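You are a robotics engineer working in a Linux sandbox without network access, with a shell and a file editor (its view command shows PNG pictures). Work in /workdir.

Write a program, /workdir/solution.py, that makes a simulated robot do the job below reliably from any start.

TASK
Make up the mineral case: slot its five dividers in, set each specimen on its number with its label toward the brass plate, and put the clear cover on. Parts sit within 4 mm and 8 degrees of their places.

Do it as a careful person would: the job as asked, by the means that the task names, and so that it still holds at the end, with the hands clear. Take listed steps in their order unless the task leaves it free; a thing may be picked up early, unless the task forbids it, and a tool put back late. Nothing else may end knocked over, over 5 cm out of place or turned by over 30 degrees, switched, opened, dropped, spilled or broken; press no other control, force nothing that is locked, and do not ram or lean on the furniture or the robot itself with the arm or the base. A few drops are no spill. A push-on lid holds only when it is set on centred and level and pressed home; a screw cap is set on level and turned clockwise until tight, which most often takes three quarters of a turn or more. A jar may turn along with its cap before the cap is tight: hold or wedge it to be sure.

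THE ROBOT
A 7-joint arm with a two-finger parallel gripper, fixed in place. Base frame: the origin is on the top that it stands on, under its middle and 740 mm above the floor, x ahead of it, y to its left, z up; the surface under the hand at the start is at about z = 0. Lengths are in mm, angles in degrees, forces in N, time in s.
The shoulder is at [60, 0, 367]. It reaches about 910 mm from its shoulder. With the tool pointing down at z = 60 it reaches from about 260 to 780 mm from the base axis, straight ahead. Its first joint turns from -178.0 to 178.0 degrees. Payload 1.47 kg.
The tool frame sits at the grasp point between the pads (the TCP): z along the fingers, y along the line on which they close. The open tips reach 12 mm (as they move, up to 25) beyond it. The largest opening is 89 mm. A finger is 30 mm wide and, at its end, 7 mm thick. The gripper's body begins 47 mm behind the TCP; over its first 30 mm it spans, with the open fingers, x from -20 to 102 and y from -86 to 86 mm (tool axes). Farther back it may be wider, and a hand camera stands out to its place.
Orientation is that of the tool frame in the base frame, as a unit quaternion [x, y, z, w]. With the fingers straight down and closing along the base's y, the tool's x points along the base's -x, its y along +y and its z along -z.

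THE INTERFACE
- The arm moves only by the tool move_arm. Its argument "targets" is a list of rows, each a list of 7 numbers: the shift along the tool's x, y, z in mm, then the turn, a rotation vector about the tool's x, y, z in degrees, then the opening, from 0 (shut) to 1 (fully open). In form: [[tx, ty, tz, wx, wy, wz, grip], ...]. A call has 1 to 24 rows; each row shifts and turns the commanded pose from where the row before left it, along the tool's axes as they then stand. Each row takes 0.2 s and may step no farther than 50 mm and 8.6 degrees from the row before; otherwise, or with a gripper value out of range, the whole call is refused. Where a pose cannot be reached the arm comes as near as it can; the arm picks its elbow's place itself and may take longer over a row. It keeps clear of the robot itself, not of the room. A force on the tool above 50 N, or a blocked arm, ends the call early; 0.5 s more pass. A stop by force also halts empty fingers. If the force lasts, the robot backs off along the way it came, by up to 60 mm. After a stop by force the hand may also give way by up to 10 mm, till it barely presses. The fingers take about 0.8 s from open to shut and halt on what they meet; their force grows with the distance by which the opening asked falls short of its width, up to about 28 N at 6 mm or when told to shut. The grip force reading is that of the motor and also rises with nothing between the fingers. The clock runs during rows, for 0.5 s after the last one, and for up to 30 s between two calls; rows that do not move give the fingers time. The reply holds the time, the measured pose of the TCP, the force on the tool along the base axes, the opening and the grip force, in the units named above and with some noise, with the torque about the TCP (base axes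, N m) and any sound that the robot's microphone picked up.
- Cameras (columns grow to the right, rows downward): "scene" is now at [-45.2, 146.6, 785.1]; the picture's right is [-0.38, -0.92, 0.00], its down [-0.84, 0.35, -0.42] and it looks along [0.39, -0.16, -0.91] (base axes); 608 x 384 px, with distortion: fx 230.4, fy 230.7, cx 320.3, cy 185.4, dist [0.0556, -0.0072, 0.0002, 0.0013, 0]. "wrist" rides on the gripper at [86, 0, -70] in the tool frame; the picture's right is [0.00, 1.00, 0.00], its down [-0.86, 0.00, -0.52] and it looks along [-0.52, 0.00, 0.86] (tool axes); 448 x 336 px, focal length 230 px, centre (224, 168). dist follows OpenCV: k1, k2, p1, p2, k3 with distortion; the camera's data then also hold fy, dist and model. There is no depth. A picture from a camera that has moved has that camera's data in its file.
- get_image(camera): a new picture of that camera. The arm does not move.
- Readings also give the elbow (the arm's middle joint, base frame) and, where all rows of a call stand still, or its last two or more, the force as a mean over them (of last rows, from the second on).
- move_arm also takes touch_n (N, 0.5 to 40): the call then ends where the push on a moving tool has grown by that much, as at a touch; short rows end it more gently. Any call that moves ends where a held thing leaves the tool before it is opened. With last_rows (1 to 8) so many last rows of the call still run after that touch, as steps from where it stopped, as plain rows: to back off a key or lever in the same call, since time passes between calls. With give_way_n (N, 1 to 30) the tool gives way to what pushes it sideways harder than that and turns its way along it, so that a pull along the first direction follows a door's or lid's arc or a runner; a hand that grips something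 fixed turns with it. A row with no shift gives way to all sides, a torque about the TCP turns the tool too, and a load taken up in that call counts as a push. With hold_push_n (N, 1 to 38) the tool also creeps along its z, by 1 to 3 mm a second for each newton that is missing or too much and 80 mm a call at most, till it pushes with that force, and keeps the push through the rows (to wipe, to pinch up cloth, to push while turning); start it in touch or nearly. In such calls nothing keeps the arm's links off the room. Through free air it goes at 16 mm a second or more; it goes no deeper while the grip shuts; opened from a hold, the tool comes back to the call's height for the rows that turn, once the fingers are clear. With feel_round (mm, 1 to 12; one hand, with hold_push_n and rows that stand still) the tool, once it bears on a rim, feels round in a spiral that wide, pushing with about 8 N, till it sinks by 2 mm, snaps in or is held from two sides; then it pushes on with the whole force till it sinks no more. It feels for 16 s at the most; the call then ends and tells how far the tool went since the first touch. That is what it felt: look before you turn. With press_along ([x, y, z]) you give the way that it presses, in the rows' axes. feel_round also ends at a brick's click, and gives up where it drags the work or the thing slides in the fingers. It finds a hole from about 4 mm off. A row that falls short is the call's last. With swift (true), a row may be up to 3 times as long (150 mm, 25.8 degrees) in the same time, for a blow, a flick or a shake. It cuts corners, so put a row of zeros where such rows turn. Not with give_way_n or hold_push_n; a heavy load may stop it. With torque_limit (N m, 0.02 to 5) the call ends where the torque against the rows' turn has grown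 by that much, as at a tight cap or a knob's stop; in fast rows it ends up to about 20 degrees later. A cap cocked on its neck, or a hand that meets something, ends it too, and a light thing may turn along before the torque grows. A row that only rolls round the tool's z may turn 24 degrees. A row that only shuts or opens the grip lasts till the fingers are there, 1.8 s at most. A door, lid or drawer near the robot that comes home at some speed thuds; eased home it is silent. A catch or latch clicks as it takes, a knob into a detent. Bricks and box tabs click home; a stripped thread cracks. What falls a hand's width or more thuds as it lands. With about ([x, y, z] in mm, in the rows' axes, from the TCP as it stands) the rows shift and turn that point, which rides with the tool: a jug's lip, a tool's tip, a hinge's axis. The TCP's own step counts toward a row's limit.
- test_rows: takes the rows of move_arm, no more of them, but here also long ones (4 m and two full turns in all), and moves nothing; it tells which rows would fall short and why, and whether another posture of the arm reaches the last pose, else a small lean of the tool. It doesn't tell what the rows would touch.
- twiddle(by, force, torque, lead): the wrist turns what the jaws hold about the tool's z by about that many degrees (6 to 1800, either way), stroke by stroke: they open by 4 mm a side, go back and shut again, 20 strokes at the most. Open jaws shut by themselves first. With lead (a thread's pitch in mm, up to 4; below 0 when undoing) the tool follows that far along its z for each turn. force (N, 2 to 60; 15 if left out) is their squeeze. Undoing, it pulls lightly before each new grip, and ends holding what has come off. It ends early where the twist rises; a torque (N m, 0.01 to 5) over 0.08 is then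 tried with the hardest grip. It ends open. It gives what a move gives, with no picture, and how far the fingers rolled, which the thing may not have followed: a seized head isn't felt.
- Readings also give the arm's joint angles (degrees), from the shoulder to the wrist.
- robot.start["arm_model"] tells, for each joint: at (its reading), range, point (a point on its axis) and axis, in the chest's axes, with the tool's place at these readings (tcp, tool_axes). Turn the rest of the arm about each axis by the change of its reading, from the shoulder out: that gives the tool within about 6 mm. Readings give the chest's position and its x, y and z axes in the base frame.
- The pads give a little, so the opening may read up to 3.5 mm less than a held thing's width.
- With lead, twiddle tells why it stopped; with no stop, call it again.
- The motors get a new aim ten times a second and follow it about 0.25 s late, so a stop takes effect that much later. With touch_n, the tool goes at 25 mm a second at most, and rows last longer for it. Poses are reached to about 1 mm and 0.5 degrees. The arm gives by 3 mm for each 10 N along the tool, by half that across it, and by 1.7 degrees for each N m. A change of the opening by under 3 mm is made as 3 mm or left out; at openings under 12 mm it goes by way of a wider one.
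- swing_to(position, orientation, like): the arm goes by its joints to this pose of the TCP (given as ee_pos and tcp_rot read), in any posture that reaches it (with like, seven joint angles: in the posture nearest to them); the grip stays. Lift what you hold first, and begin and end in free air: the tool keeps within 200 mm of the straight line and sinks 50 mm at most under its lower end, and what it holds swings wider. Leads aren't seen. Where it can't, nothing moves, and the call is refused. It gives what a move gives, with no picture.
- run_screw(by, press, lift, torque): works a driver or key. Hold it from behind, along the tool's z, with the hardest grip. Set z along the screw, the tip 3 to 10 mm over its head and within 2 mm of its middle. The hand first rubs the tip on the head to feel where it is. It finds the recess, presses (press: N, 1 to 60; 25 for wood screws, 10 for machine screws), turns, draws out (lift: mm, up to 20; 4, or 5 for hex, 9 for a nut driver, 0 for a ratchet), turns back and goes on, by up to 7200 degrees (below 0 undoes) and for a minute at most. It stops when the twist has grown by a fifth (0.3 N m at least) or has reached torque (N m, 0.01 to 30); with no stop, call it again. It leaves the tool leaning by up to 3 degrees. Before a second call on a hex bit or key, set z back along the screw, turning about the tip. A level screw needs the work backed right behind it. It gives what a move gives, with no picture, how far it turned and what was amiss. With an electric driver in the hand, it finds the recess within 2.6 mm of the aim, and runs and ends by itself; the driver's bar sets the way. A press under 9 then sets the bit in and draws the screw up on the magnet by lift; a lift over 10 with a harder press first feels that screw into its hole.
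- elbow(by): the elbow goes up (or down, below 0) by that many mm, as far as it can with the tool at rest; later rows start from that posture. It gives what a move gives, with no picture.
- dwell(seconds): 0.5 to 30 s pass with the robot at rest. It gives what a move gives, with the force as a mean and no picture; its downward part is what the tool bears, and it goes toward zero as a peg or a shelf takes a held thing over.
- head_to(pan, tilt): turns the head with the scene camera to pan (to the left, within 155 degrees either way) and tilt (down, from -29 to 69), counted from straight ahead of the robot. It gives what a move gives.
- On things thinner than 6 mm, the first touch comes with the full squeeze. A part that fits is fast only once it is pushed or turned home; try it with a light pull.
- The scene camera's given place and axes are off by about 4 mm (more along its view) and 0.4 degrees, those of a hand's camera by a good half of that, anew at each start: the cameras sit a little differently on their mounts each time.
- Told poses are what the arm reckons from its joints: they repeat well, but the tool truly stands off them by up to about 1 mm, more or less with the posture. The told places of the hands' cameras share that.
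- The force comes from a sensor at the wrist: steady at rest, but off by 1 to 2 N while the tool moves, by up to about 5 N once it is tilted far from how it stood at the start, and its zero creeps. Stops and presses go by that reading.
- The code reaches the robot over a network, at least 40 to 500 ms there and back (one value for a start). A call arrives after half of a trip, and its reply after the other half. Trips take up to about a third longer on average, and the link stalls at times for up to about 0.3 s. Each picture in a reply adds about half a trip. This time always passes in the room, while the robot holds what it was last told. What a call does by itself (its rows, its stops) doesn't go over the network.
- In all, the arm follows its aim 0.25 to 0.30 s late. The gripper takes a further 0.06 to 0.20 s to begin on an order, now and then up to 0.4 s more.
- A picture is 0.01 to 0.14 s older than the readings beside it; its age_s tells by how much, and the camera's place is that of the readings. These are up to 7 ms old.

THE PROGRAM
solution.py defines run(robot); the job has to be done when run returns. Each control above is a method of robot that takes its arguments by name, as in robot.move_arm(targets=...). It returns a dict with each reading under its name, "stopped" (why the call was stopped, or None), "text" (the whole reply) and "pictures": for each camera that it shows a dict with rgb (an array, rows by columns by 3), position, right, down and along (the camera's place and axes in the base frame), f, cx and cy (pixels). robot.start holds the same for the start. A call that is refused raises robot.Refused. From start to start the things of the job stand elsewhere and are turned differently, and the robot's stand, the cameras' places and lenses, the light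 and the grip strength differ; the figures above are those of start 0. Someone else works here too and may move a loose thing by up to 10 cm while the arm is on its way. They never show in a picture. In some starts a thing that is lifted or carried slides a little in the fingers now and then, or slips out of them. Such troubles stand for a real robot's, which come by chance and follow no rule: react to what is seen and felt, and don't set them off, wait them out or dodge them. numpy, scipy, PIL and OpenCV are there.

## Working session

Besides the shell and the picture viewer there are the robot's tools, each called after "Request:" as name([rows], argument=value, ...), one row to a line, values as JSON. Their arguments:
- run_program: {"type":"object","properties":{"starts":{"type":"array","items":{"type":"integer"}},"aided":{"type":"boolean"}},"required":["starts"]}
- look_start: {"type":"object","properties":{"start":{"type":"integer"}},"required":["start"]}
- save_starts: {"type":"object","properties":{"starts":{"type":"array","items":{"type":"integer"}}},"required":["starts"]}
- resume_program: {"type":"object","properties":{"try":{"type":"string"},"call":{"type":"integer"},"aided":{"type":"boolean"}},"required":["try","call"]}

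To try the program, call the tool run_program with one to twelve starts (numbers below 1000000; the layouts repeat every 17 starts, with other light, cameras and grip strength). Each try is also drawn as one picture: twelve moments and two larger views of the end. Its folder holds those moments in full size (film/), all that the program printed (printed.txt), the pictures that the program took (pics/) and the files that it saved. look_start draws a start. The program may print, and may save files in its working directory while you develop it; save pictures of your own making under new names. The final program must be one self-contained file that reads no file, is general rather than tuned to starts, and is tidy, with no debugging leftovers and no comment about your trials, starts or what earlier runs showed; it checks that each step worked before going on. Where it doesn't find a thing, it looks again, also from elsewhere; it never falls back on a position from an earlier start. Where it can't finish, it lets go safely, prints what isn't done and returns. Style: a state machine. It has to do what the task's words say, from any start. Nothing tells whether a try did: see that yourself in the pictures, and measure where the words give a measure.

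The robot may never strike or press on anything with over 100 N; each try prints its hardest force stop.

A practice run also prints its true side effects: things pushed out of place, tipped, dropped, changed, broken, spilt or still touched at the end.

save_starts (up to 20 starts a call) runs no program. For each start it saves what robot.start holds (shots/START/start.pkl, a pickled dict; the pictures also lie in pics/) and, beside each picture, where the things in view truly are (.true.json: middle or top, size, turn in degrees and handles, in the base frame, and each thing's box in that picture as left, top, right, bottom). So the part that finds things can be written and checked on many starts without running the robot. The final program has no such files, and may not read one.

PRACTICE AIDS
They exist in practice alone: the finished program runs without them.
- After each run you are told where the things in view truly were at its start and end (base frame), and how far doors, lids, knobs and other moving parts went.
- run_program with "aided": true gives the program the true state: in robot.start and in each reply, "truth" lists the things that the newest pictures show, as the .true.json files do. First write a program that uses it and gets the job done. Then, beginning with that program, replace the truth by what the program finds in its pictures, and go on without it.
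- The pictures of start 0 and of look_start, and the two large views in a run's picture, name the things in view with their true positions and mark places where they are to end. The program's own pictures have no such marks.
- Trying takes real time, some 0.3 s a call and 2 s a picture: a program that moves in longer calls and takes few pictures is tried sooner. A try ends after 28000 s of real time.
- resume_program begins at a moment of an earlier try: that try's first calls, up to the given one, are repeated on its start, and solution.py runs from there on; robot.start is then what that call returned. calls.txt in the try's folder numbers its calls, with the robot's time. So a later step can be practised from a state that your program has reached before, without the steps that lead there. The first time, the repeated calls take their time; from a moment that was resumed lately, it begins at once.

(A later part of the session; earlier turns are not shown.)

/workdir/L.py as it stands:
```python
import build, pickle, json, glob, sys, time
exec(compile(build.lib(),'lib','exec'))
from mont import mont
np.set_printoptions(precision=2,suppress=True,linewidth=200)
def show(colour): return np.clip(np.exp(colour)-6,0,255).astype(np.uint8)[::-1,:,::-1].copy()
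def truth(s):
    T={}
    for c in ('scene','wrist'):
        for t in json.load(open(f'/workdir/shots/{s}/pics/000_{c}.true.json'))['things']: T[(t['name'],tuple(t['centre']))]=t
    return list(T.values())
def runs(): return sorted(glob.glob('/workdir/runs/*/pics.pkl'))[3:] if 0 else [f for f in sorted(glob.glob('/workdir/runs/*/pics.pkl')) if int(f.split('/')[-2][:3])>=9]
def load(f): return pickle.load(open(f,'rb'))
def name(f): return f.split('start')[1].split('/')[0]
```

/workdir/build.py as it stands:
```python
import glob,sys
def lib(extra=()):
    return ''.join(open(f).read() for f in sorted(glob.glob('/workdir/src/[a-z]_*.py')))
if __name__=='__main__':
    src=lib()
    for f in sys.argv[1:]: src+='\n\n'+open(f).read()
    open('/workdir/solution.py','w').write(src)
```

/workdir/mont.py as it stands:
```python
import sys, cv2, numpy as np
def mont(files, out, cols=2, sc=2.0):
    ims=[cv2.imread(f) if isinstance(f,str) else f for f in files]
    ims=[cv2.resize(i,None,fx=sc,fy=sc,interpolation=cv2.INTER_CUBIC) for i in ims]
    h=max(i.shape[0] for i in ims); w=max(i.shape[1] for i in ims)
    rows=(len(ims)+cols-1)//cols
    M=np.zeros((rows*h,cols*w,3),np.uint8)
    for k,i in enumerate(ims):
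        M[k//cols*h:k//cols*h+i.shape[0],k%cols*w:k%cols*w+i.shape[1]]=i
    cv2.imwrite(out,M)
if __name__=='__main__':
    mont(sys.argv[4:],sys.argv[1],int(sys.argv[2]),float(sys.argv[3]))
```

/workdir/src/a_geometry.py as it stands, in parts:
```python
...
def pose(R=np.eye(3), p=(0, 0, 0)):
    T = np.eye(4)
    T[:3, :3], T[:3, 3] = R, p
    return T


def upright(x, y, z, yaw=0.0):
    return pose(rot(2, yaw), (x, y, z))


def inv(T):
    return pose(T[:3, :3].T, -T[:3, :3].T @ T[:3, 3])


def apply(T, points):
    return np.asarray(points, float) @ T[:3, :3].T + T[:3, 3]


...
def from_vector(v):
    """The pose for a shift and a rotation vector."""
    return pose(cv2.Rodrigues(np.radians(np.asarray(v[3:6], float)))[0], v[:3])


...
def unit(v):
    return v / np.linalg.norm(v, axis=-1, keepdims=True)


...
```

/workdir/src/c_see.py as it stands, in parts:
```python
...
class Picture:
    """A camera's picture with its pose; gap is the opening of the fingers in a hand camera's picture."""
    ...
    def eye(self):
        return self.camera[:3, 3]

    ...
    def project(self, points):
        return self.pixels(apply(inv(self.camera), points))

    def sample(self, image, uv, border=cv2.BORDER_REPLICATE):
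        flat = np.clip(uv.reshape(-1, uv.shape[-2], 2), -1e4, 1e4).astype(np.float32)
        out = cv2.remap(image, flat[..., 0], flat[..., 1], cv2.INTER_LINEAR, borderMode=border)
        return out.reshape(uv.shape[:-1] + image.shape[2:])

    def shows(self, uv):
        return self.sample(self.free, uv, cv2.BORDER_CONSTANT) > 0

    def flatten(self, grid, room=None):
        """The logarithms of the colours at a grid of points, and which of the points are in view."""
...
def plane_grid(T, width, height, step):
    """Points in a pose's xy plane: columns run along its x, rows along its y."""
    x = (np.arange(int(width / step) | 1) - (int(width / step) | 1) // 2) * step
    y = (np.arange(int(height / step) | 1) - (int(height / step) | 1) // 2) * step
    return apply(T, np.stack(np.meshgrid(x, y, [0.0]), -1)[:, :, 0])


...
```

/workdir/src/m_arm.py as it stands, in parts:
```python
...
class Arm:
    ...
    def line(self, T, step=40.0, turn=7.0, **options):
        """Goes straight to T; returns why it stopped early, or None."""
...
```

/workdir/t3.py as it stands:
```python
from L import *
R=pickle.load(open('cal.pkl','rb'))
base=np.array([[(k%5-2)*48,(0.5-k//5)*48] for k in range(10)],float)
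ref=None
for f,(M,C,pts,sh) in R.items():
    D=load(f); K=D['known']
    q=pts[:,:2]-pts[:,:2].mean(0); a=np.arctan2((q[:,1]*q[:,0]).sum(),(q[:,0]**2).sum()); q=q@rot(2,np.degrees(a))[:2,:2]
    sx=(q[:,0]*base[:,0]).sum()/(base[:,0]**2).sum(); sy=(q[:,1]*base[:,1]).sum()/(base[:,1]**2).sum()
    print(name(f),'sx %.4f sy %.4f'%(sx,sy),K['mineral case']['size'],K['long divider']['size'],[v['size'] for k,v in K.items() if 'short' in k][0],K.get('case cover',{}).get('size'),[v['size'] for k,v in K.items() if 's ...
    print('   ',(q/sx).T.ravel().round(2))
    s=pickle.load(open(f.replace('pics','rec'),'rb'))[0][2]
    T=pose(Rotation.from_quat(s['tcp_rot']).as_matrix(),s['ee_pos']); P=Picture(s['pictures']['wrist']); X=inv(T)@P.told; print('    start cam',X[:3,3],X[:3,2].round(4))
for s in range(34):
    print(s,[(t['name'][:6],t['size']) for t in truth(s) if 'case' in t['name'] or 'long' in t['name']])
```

```bash
cd /workdir && sed -i "s/s=pickle.load(open(f.replace('pics','rec'),'rb'))\[0\]\[2\]/s=pickle.load(open('shots\/%d\/start.pkl'%(int(name(f))-17*(int(name(f))\/\/17)),'rb'))/" t3.py && python3 t3.py | head -48
```

```text
35 sx 0.9815 sy 0.9541 [273.0, 141.0, 19.0] [243.0, 3.0, 18.0] [99.0, 3.0, 18.0] None [42.0, 42.0, 37.0] [-7.0, 12.0]
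    [-95.9  -48.11   0.69  48.73  95.2  -96.44 -47.82  -0.35  47.74  96.27  22.5   23.13  23.77  23.23  24.02 -23.99 -20.76 -23.88 -23.53 -24.5 ]
    start cam [ 85.06  -0.3  -69.07] [-0.52  0.    0.86]
34 sx 0.9755 sy 0.9476 [273.0, 141.0, 19.0] [243.0, 3.0, 18.0] [99.0, 3.0, 18.0] [263.0, 119.0, 66.0] [42.0, 42.0, 37.0] [0.0, 19.0]
    [-95.88 -48.13   0.7   48.72  95.18 -96.46 -47.81  -0.34  47.72  96.3   22.47  23.09  23.71  23.27  24.03 -24.05 -20.72 -23.85 -23.51 -24.44]
    start cam [ 85.74  -0.17 -68.63] [-0.52 -0.    0.86]
36 sx 1.0013 sy 0.9732 [273.0, 141.0, 19.0] [243.0, 3.0, 18.0] [99.0, 3.0, 18.0] None [42.0, 42.0, 37.0] [-1.0, 18.0]
    [-95.83 -48.12   0.69  48.74  95.23 -96.44 -47.86  -0.4   47.71  96.29  22.52  23.1   23.78  23.28  23.94 -23.97 -20.67 -23.87 -23.6  -24.52]
    start cam [ 85.2  -0.2 -68.7] [-0.52 -0.    0.86]
37 sx 0.9716 sy 0.9428 [272.0, 141.0, 19.0] [243.0, 3.0, 18.0] [99.0, 3.0, 18.0] [262.0, 118.0, 66.0] [42.0, 42.0, 37.0] [-6.0, 12.0]
    [-95.76 -48.14   0.86  48.74  95.1  -96.62 -47.78  -0.47  47.74  96.33  22.58  23.15  23.63  23.36  23.72 -23.97 -20.76 -23.8  -23.42 -24.5 ]
    start cam [ 85.2  -0.2 -68.8] [-0.52  0.    0.86]
38 sx 1.0107 sy 0.9818 [273.0, 141.0, 19.0] [243.0, 3.0, 18.0] [99.0, 3.0, 18.0] [263.0, 119.0, 66.0] [42.0, 42.0, 37.0] [-8.0, 11.0]
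    [-95.82 -48.17   0.74  48.7   95.13 -96.49 -47.8   -0.41  47.76  96.34  22.45  23.1   23.74  23.38  23.91 -24.12 -20.88 -23.81 -23.41 -24.36]
    start cam [ 85.2  -0.2 -68.8] [-0.52 -0.    0.86]
39 sx 0.9818 sy 0.9538 [271.0, 140.0, 19.0] [241.0, 3.0, 18.0] [99.0, 3.0, 18.0] None [42.0, 42.0, 36.0] [-1.0, 18.0]
    [-95.8  -48.14   0.76  48.71  95.14 -96.52 -47.8   -0.43  47.74  96.34  22.5   23.14  23.74  23.34  23.85 -24.02 -20.76 -23.85 -23.47 -24.47]
    start cam [ 85.2  -0.4 -68.8] [-0.52 -0.    0.86]
40 sx 0.9840 sy 0.9561 [273.0, 141.0, 19.0] [243.0, 3.0, 18.0] [99.0, 3.0, 18.0] [263.0, 119.0, 66.0] [42.0, 42.0, 37.0] [-5.0, 14.0]
    [-95.84 -48.17   0.72  48.72  95.2  -96.45 -47.81  -0.39  47.72  96.3   22.48  23.13  23.76  23.32  23.91 -24.   -20.83 -23.84 -23.47 -24.47]
    start cam [ 85.2  -0.2 -68.8] [-0.52 -0.    0.86]
41 sx 0.9870 sy 0.9601 [273.0, 141.0, 19.0] [243.0, 3.0, 18.0] [99.0, 3.0, 18.0] [263.0, 119.0, 66.0] [42.0, 42.0, 37.0] [-4.0, 15.0]
    [-95.89 -48.14   0.69  48.72  95.14 -96.42 -47.81  -0.36  47.74  96.34  22.39  23.06  23.86  23.35  24.08 -24.13 -20.78 -23.93 -23.52 -24.37]
    start cam [ 85.4   -0.03 -69.1 ] [-0.52 -0.    0.86]
42 sx 1.0102 sy 0.9793 [273.0, 141.0, 19.0] [243.0, 3.0, 18.0] [99.0, 3.0, 18.0] [263.0, 119.0, 66.0] [42.0, 42.0, 37.0] [-9.0, 10.0]
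    [-95.83 -48.16   0.81  48.7   95.12 -96.56 -47.74  -0.42  47.75  96.31  22.5   23.04  23.62  23.34  23.84 -24.05 -20.68 -23.81 -23.34 -24.45]
    start cam [ 85.2  -0.3 -68.9] [-0.52  0.    0.86]
0 [('minera', [273.0, 141.0, 19.0]), ('long d', [243.0, 3.0, 18.0]), ('case c', [263.0, 119.0, 66.0])]
1 [('minera', [273.0, 141.0, 19.0]), ('long d', [243.0, 3.0, 18.0])]
2 [('minera', [273.0, 141.0, 19.0]), ('long d', [243.0, 3.0, 18.0])]
3 [('minera', [272.0, 141.0, 19.0]), ('long d', [243.0, 3.0, 18.0]), ('case c', [262.0, 118.0, 66.0])]
4 [('minera', [273.0, 141.0, 19.0]), ('long d', [243.0, 3.0, 18.0])]
5 [('minera', [271.0, 140.0, 19.0]), ('long d', [241.0, 3.0, 18.0])]
6 [('minera', [273.0, 141.0, 19.0]), ('long d', [243.0, 3.0, 18.0]), ('case c', [263.0, 119.0, 66.0])]
7 [('minera', [273.0, 141.0, 19.0]), ('long d', [243.0, 3.0, 18.0]), ('case c', [263.0, 119.0, 66.0])]
8 [('minera', [273.0, 141.0, 19.0]), ('long d', [243.0, 3.0, 18.0])]
9 [('minera', [273.0, 141.0, 19.0]), ('long d', [243.0, 3.0, 18.0])]
10 [('minera', [269.0, 139.0, 19.0]), ('long d', [240.0, 3.0, 18.0]), ('case c', [259.0, 117.0, 65.0])]
11 [('minera', [273.0, 141.0, 19.0]), ('long d', [243.0, 3.0, 18.0])]
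12 [('minera', [273.0, 141.0, 19.0]), ('long d', [243.0, 3.0, 18.0])]
13 [('minera', [273.0, 141.0, 19.0]), ('long d', [243.0, 3.0, 18.0])]
14 [('minera', [273.0, 141.0, 19.0]), ('long d', [243.0, 3.0, 18.0])]
15 [('minera', [273.0, 141.0, 19.0]), ('long d', [243.0, 3.0, 18.0])]
16 [('minera', [273.0, 141.0, 19.0]), ('long d', [243.0, 3.0, 18.0])]
17 [('minera', [273.0, 141.0, 19.0]), ('long d', [243.0, 3.0, 18.0]), ('case c', [263.0, 119.0, 66.0])]
18 [('minera', [273.0, 141.0, 19.0]), ('long d', [243.0, 3.0, 18.0])]
19 [('minera', [273.0, 141.0, 19.0]), ('long d', [243.0, 3.0, 18.0])]
20 [('minera', [272.0, 141.0, 19.0]), ('long d', [243.0, 3.0, 18.0]), ('case c', [262.0, 118.0, 66.0])]
```

```bash
cd /workdir && ls runs/004_start16 runs/004_start16/pics runs/003_start16/pics | head -80
```

```text
runs/003_start16/pics:
000_scene.json
000_scene.png
000_wrist.json
000_wrist.png
003_wrist.json
003_wrist.png

runs/004_start16:
calls.txt
film
film.png
pics
printed.txt
solution.py

runs/004_start16/pics:
000_scene.json
000_scene.png
000_wrist.json
000_wrist.png
003_wrist.json
003_wrist.png
006_wrist.json
006_wrist.png
008_wrist.json
008_wrist.png
011_wrist.json
011_wrist.png
013_wrist.json
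013_wrist.png
015_wrist.json
015_wrist.png
018_wrist.json
018_wrist.png
```

```bash
cd /workdir && python3 mont.py view/a.png 2 2 runs/004_start16/pics/{006,008,011,013}_wrist.png
```

```text
(no output)
```

View /workdir/view/a.png

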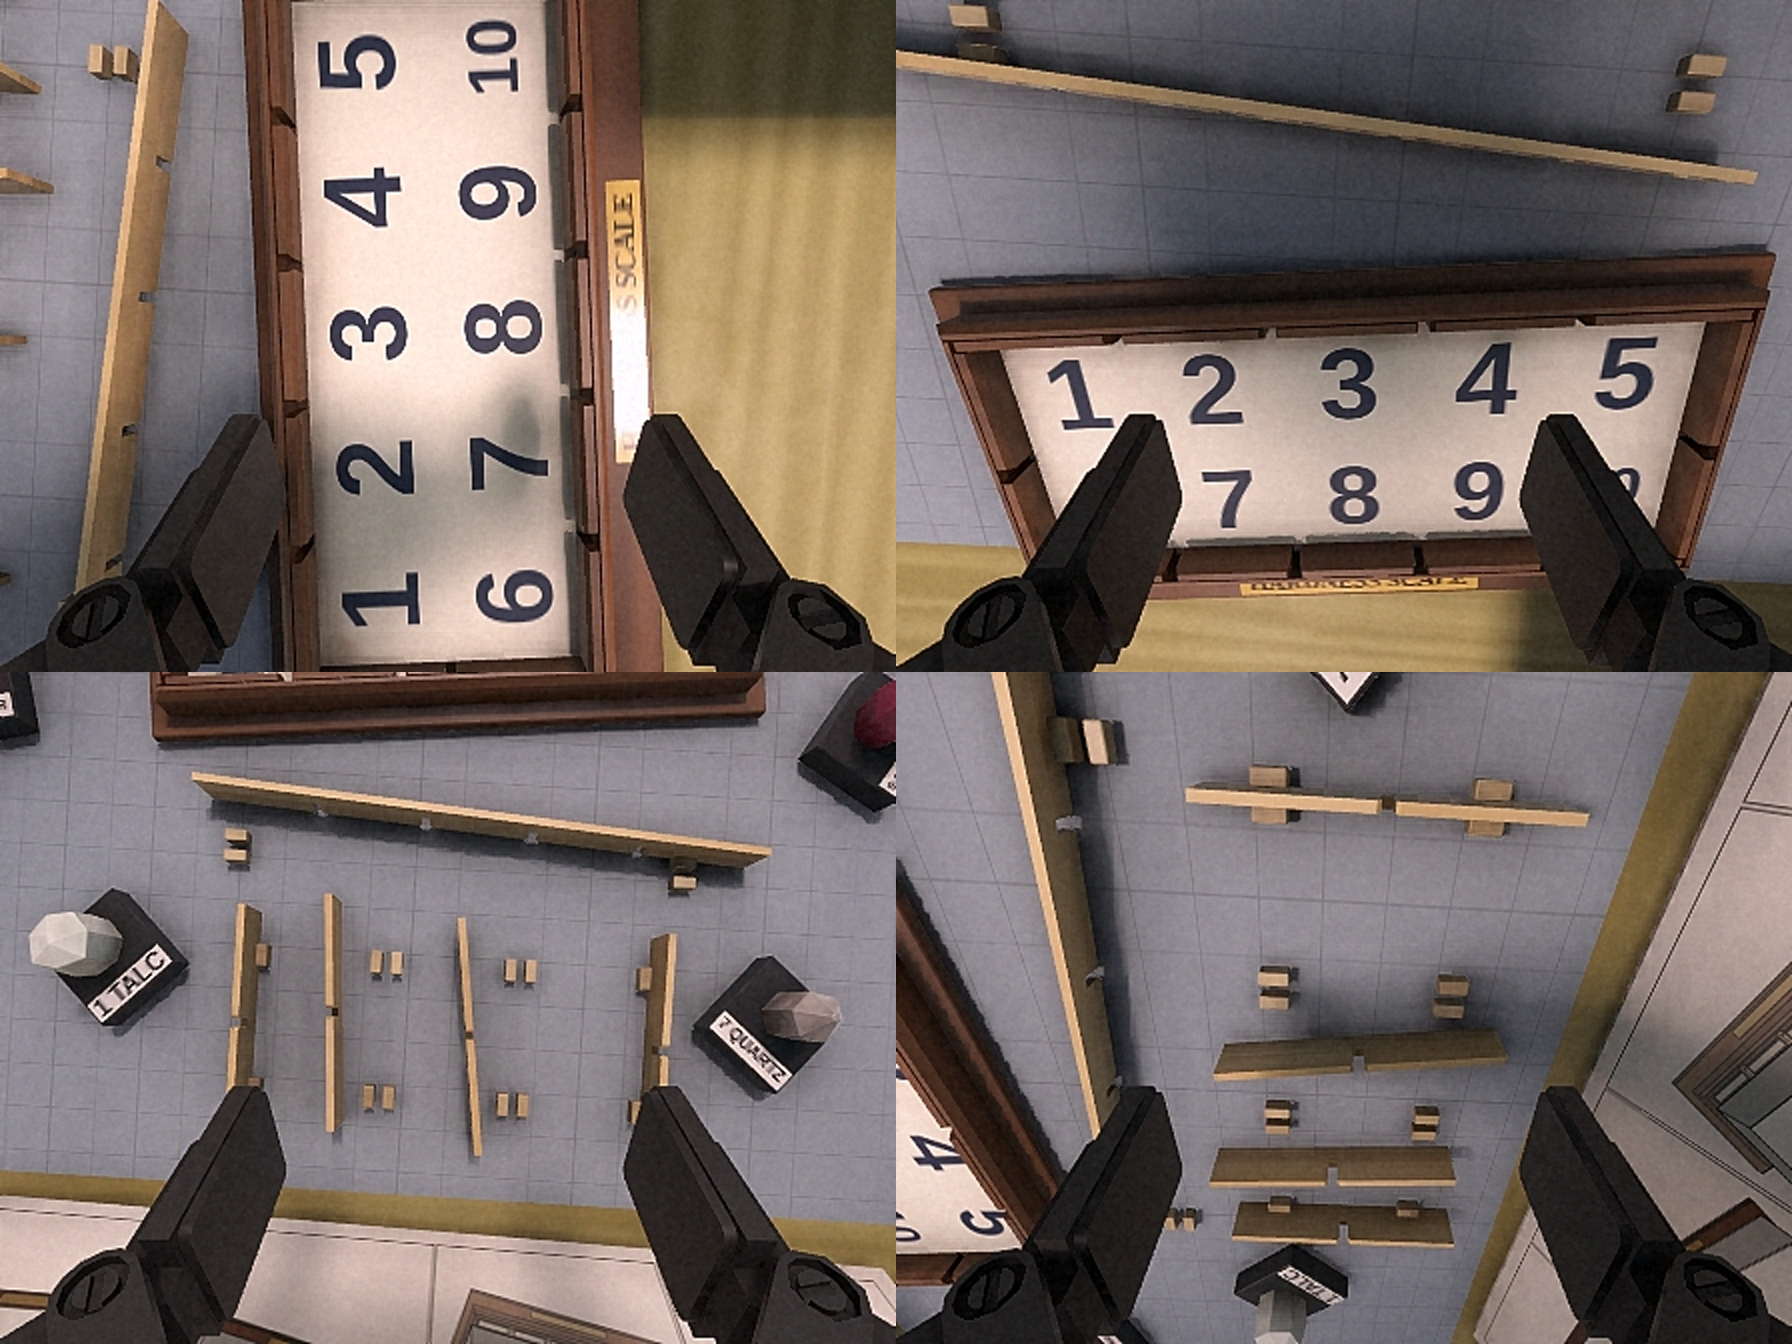

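```bash
cd /workdir && cat > t2.py <<'E'
from L import *
DIG=np.array([[-95.84,-48.15,0.73,48.72,95.16,-96.48,-47.8,-0.4,47.73,96.31],[22.5,23.1,23.75,23.32,23.92,-24.03,-20.76,-23.85,-23.49,-24.45],[0]*10]).T
def digits(P,C,pitch=48.,dbg=None):
    g=plane_grid(C,260,116,0.4); uv=P.project(g); seen=P.shows(uv)
    I=np.exp(P.sample(P.light,uv))-6
    bg=cv2.morphologyEx(cv2.GaussianBlur(I,(0,0),2),cv2.MORPH_CLOSE,cv2.getStructuringElement(cv2.MORPH_ELLIPSE,(35,35)))
    ink=1-I/(bg+1); 
    n,lab,st,cen=cv2.connectedComponentsWithStats(((ink>0.3)|~seen).astype(np.uint8))
    loc=apply(inv(C),g); out={}
    for k in range(10):
        c=np.array([(k%5-2)*pitch,(0.5-k//5)*pitch])
        ids=[i for i in range(1,n) if 40<st[i,4]*.16<520 and st[i,2]<90 and st[i,3]<95 and np.abs(loc[int(cen[i,1]),int(cen[i,0]),:2]-c).max()<16]
        if not 1<=len(ids)<=(2 if k==9 else 1) or st[ids,4].sum()*.16<110: continue
        m=cv2.dilate(np.isin(lab,ids).astype(np.uint8),np.ones((7,7)))>0
        top=np.percentile(ink[m],85); w=np.clip((ink/top-.15)/.85,0,1)*m
        p=(g*w[...,None]).sum((0,1))/w.sum(); out[k]=P.project(p[None])[0]
    return out
if __name__=='__main__':
  RES={}
  for f in runs():
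    D=load(f); t=D['known']['mineral case']; C=upright(*t['centre'][:2],t['foot_top_z'][0]+6,t['yaw'])@pose(p=(0,6,0))
    S=[p for p in D['pics']]
    Ps=[Picture(p['pic'],gap=p['gap']) for p in S]
    obs=[digits(P,C) for P in Ps]
    keep=[i for i,o in enumerate(obs) if len(o)>=6 and (S[i]['tag'] in('case','survey') or len(sys.argv)>1)]; Ps=[Ps[i] for i in keep]; obs=[obs[i] for i in keep]
    def res(x):
        M=from_vector(x[:6]); pts=apply(C@upright(*x[6:10]),DIG*(1+x[10]/100)); r=[]
        for i,(P,o) in enumerate(zip(Ps,obs)):
            P.camera=P.told@M@from_vector(x[11+6*i:17+6*i]); ks=list(o); 
            r.append(((P.project(pts[ks])-np.array([o[k] for k in ks]))/0.08).ravel())
        return np.concatenate(r+[x[:3]/(2.5,2.5,4),x[3:6]/.25,(x[11:].reshape(-1,6)/(.25,.25,.25,.03,.03,.03)).ravel()])
    s=least_squares(res,np.zeros(11+6*len(Ps)),loss='soft_l1'); x=s.x
    n=2*sum(map(len,obs))
    cov=np.sqrt(np.diag(np.linalg.inv(s.jac.T@s.jac)))
    print(name(f),[(len(o),int(np.linalg.norm(P.eye-C[:3,3]))) for o,P in zip(obs,Ps)],'rms %.2f'%(0.08*np.sqrt((s.fun[:n]**2).mean())),'\n   M',x[:6],'case',x[6:11],'\n   sd',cov[:11],'shift',np.sqrt((x[11:].reshape(-1,6)**2).mean(0)))
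    RES[f]=(from_vector(x[:6]),C@upright(*x[6:10]),1+x[10]/100,{i:from_vector(v) for i,v in zip(keep,x[11:].reshape(-1,6))})
  pickle.dump(RES,open('cal.pkl','wb'))
E
python3 t2.py
```

```text
35 [(10, 473), (10, 220), (10, 222), (10, 220), (10, 217)] rms 0.08 
   M [-0.73 -0.7  -3.19 -0.07 -0.1  -0.05] case [-0.38 -0.29 -1.33  0.03 -0.02] 
   sd [0.33 0.46 1.03 0.06 0.09 0.2  0.16 0.16 0.96 0.21 0.2 ] shift [0.11 0.12 0.16 0.01 0.01 0.02]
34 [(10, 477), (6, 615), (10, 220), (9, 221), (10, 220)] rms 0.07 
   M [ 1.78  1.14 -3.75  0.11 -0.35 -0.07] case [-0.16  0.17 -0.73  0.18  0.31] 
   sd [0.35 0.51 3.18 0.05 0.07 0.1  0.2  0.2  3.08 0.11 0.16] shift [0.12 0.15 0.15 0.02 0.02 0.01]
36 [(8, 535), (10, 479), (10, 217), (10, 219), (10, 217), (10, 215)] rms 0.05 
   M [-2.07 -1.15 -0.86 -0.14 -0.03  0.13] case [-0.4  -0.06 -0.32 -0.28  0.29] 
   sd [0.23 0.34 0.69 0.04 0.04 0.06 0.13 0.13 0.74 0.07 0.12] shift [0.04 0.05 0.09 0.01 0.01 0.01]
37 [(6, 554), (9, 483), (8, 608), (10, 222), (10, 224), (10, 222), (10, 219)] rms 0.12 
   M [-0.59  0.61 -5.45 -0.28  0.22  0.02] case [-0.32 -0.4  -0.91 -0.3  -0.02] 
   sd [0.26 0.36 0.8  0.05 0.05 0.05 0.15 0.13 0.77 0.05 0.13] shift [0.06 0.08 0.08 0.01 0.01 0.01]
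38 [(6, 560), (10, 465), (10, 215), (10, 216), (10, 215), (10, 212)] rms 0.07 
   M [-0.81  0.64  1.6  -0.21 -0.17 -0.28] case [ 0.03  0.22 -0.    0.56  0.2 ] 
   sd [0.23 0.32 0.71 0.04 0.04 0.06 0.14 0.14 0.77 0.07 0.14] shift [0.05 0.07 0.08 0.01 0.01 0.01]
39 [(9, 588), (10, 472), (10, 566), (10, 219), (10, 221), (10, 220), (10, 217)] rms 0.06 
   M [-1.93  1.28 -2.61  0.08  0.24  0.3 ] case [ 0.6   0.36 -0.6  -0.08 -0.33] 
   sd [0.22 0.44 1.05 0.05 0.04 0.07 0.17 0.14 1.12 0.08 0.1 ] shift [0.06 0.11 0.12 0.01 0.01 0.02]
40 [(10, 583), (10, 476), (10, 597), (10, 219), (10, 219), (10, 218), (9, 218)] rms 0.06 
   M [ 1.71  1.14 -1.09  0.12 -0.17  0.  ] case [-0.42  0.16 -1.73 -0.02  0.26] 
   sd [0.26 0.46 2.29 0.05 0.04 0.08 0.18 0.15 2.23 0.08 0.1 ] shift [0.21 0.13 0.16 0.02 0.02 0.02]
41 [(6, 566), (10, 475), (10, 220), (10, 222), (10, 219), (10, 217)] rms 0.06 
   M [-0.56 -1.01 -3.51 -0.13 -0.24 -0.05] case [-0.49  0.81 -0.49  0.55  0.42] 
   sd [0.23 0.31 0.7  0.04 0.04 0.06 0.14 0.14 0.73 0.06 0.13] shift [0.05 0.02 0.09 0.01 0.01 0.01]
42 [(6, 552), (9, 469), (10, 215), (10, 218), (10, 215), (10, 213)] rms 0.10 
   M [ 0.56  2.16  0.92 -0.04  0.04  0.11] case [-0.58  0.28 -0.76 -0.03  0.53] 
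   sd [0.23 0.34 0.74 0.05 0.04 0.07 0.13 0.13 0.76 0.07 0.19] shift [0.04 0.03 0.05 0.01 0.01 0.01]
```

```bash
cd /workdir && python3 t2.py all | grep -A1 rms | cut -c1-150 | grep -v '^--' | awk 'NR%2==0' && cat > t3.py <<'E'
from L import *
R=pickle.load(open('cal.pkl','rb'))
def tomo(axis,others,a0,a1,z0=-8,z1=20,st=0.08):
    A=np.arange(a0,a1,st); Z=np.arange(z1,z0,-st); tot=0;cnt=0
    for f,(M,C,s,corr) in R.items():
        if name(f) in('39',): continue
        D=load(f)
        for i,c in corr.items():
            p=D['pics'][i]; P=Picture(p['pic'],M@c,p['gap'])
            if np.linalg.norm(P.eye-apply(C,np.eye(3)[axis]*(a0+a1)/2))>270: continue
            acc=0;n=0
            up=cv2.resize(P.light,None,fx=3,fy=3,interpolation=cv2.INTER_CUBIC)
            for o in others:
                g=np.zeros((len(Z),len(A),3)); g[...,axis]=A[None]; g[...,1-axis]=o; g[...,2]=Z[:,None]
                uv=P.project(apply(C,g))
                if not P.shows(uv[::20,::20]).all(): continue
                acc=acc+P.sample(up,uv*3+1); n+=1
            if n<len(others)/2: continue
            I=cv2.GaussianBlur((acc/n).astype(np.float32),(0,0),2); G=np.hypot(cv2.Sobel(I,-1,1,0),cv2.Sobel(I,-1,0,1))/8/st
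            ridge=np.maximum(G-cv2.GaussianBlur(G,(0,0),7),0)
            tot=tot+ridge/(ridge+0.03); cnt+=1
    im=tot/cnt; im=cv2.cvtColor(np.uint8(np.clip(im/im.max(),0,1)**1.5*255),cv2.COLOR_GRAY2BGR)
    for a in range(int(np.ceil(a0/5))*5,int(a1),5): x=int((a-a0)/st); cv2.line(im,(x,0),(x,8),(0,255,255)); cv2.putText(im,str(a),(x-10,22),0,.4,(0,255,255))
    for z in range(-5,z1,5): y=int((z1-z)/st); cv2.line(im,(0,y),(8,y),(0,255,255)); cv2.putText(im,str(z),(10,y+4),0,.4,(0,255,255))
    for a in range(int(np.ceil(a0/5))*5,int(a1),5):
        for z in range(-5,z1,5): cv2.circle(im,(int((a-a0)/st),int((z1-z)/st)),1,(0,0,255),-1)
    print(cnt); return im
xs=[c+d for c in (-96,-48,0,48,96) for d in (-14,-7,0,7,14)]; ys=[c+d for c in(-24,24) for d in(-15,-12,-9,-6,-3,0,3,6,9,12,15)]
mont([tomo(1,[x for x in xs if abs(x)>60],-82,-38),tomo(1,xs,38,82),tomo(0,ys,-148,-104),tomo(0,ys,104,148)],'view/a.png',2,1.3)
E
time python3 t3.py
```

```text
   M [-0.76 -0.58 -3.79 -0.08 -0.11 -0.04] case [-0.36 -0.23 -0.84  0.02  0.04] 
   M [ 1.7   1.26 -5.58  0.06 -0.29 -0.07] case [0.01 0.21 0.89 0.19 0.34] 
   M [-2.14 -1.15 -1.03 -0.15 -0.01  0.14] case [-0.43 -0.05 -0.18 -0.28  0.29] 
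   M [-0.87  0.96 -5.9  -0.24  0.27  0.03] case [-0.3  -0.39 -0.46 -0.3  -0.02] 
   M [-0.76  0.75  1.41 -0.2  -0.18 -0.27] case [0.05 0.23 0.2  0.55 0.22] 
   M [-2.01  1.17 -2.17  0.08  0.27  0.29] case [ 0.52  0.35 -1.04 -0.07 -0.35] 
   M [  1.75   1.88 -12.15   0.03  -0.21   0.15] case [-0.23  0.23  9.11 -0.17  0.32] 
   M [-0.37 -1.08 -5.15 -0.2  -0.25 -0.15] case [-0.45  0.63  1.77  0.67  0.13] 
   M [ 0.72  2.45  0.6  -0.02  0.    0.1 ] case [-0.62  0.24 -0.22 -0.02  0.44] 
21
39
21
22
real	0m23.154s
user	0m22.465s
sys	0m1.641s
```

View /workdir/view/a.png

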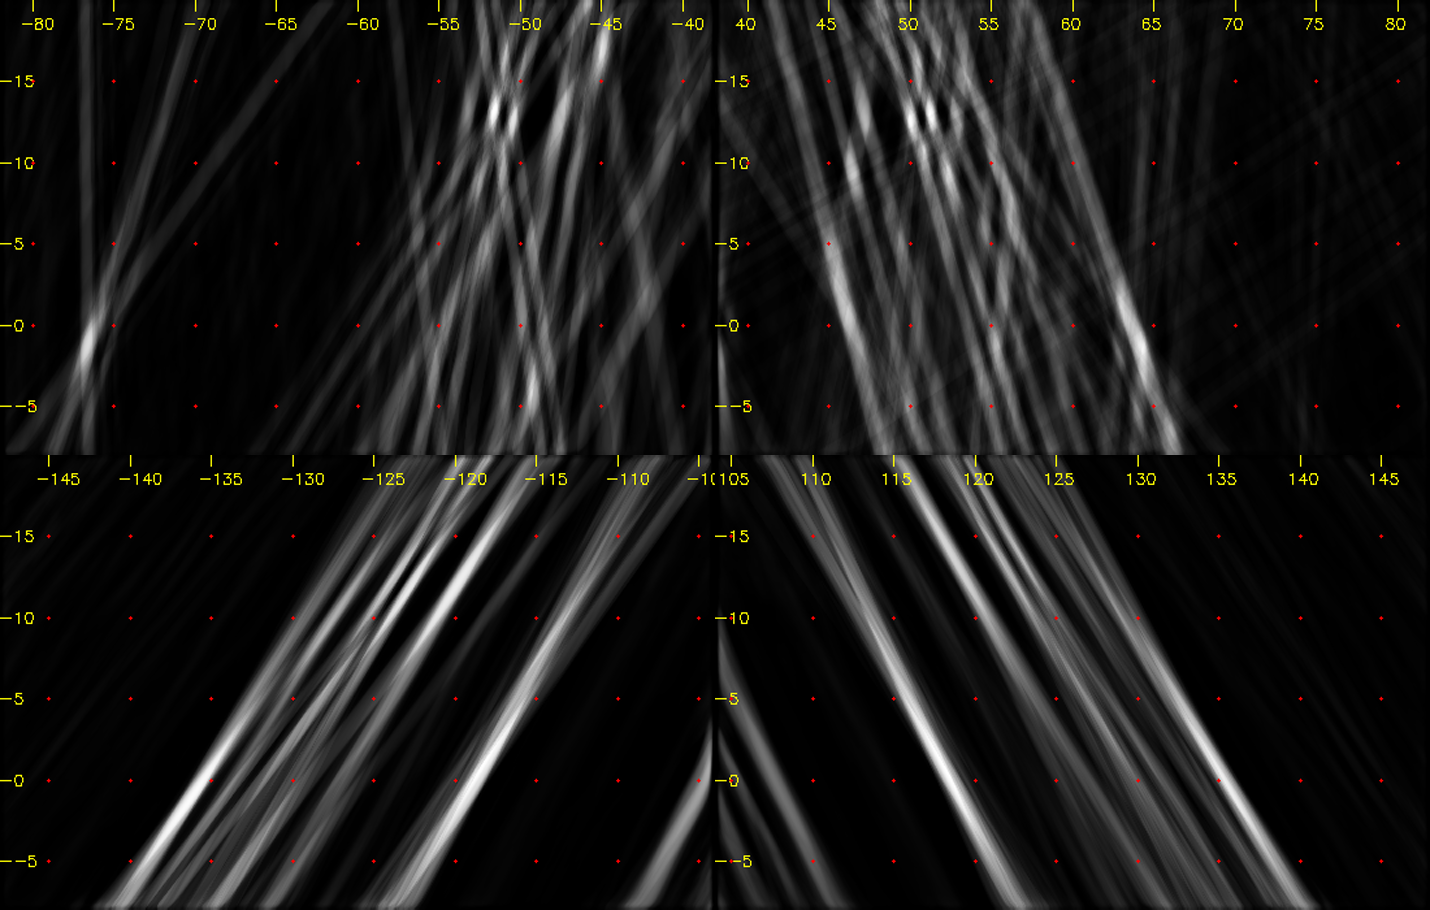

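```bash
cd /workdir
cat > t3.py <<'E'
from L import *
R=pickle.load(open('cal.pkl','rb'))
names='talc gypsum calcite fluorite apatite feldspar quartz topaz corundum diamond'.split()
rows={n:[] for n in names}
for f,(M,C,s,corr) in R.items():
    D=load(f)
    for p in D['pics']:
        if p['tag'].startswith('side'):
            nm=p['tag'][5:]; t=[t for t in p['truth'] if t['name']==nm]
            if not t: continue
            t=t[0]; P=Picture(p['pic'],M,p['gap']); X=upright(*t['centre'],t['yaw'])
            e=apply(inv(X),P.eye); z=unit(e); x=unit(np.cross((0,0,1),z)); V=X@pose(np.stack([x,np.cross(z,x),z],1))
            im=show(P.flatten(plane_grid(V,60,56,0.27))[0]); im=np.uint8(255*(im/255.)**0.7)
            cv2.putText(im,'%s %d %d'%(nm[:4],np.degrees(np.arctan2(e[1],e[0])),np.degrees(np.arcsin(z[2]))),(2,12),0,.45,(0,0,255)); rows[nm.split()[0]].append(im)
print({n:len(v) for n,v in rows.items()})
ims=[]
for n in names: ims+=(rows[n]+[np.zeros_like(im)]*4)[:4]
mont(ims,'view/a.png',8,1)
E
python3 t3.py
```

```text
{'talc': 2, 'gypsum': 6, 'calcite': 2, 'fluorite': 6, 'apatite': 10, 'feldspar': 0, 'quartz': 6, 'topaz': 2, 'corundum': 6, 'diamond': 6}
```

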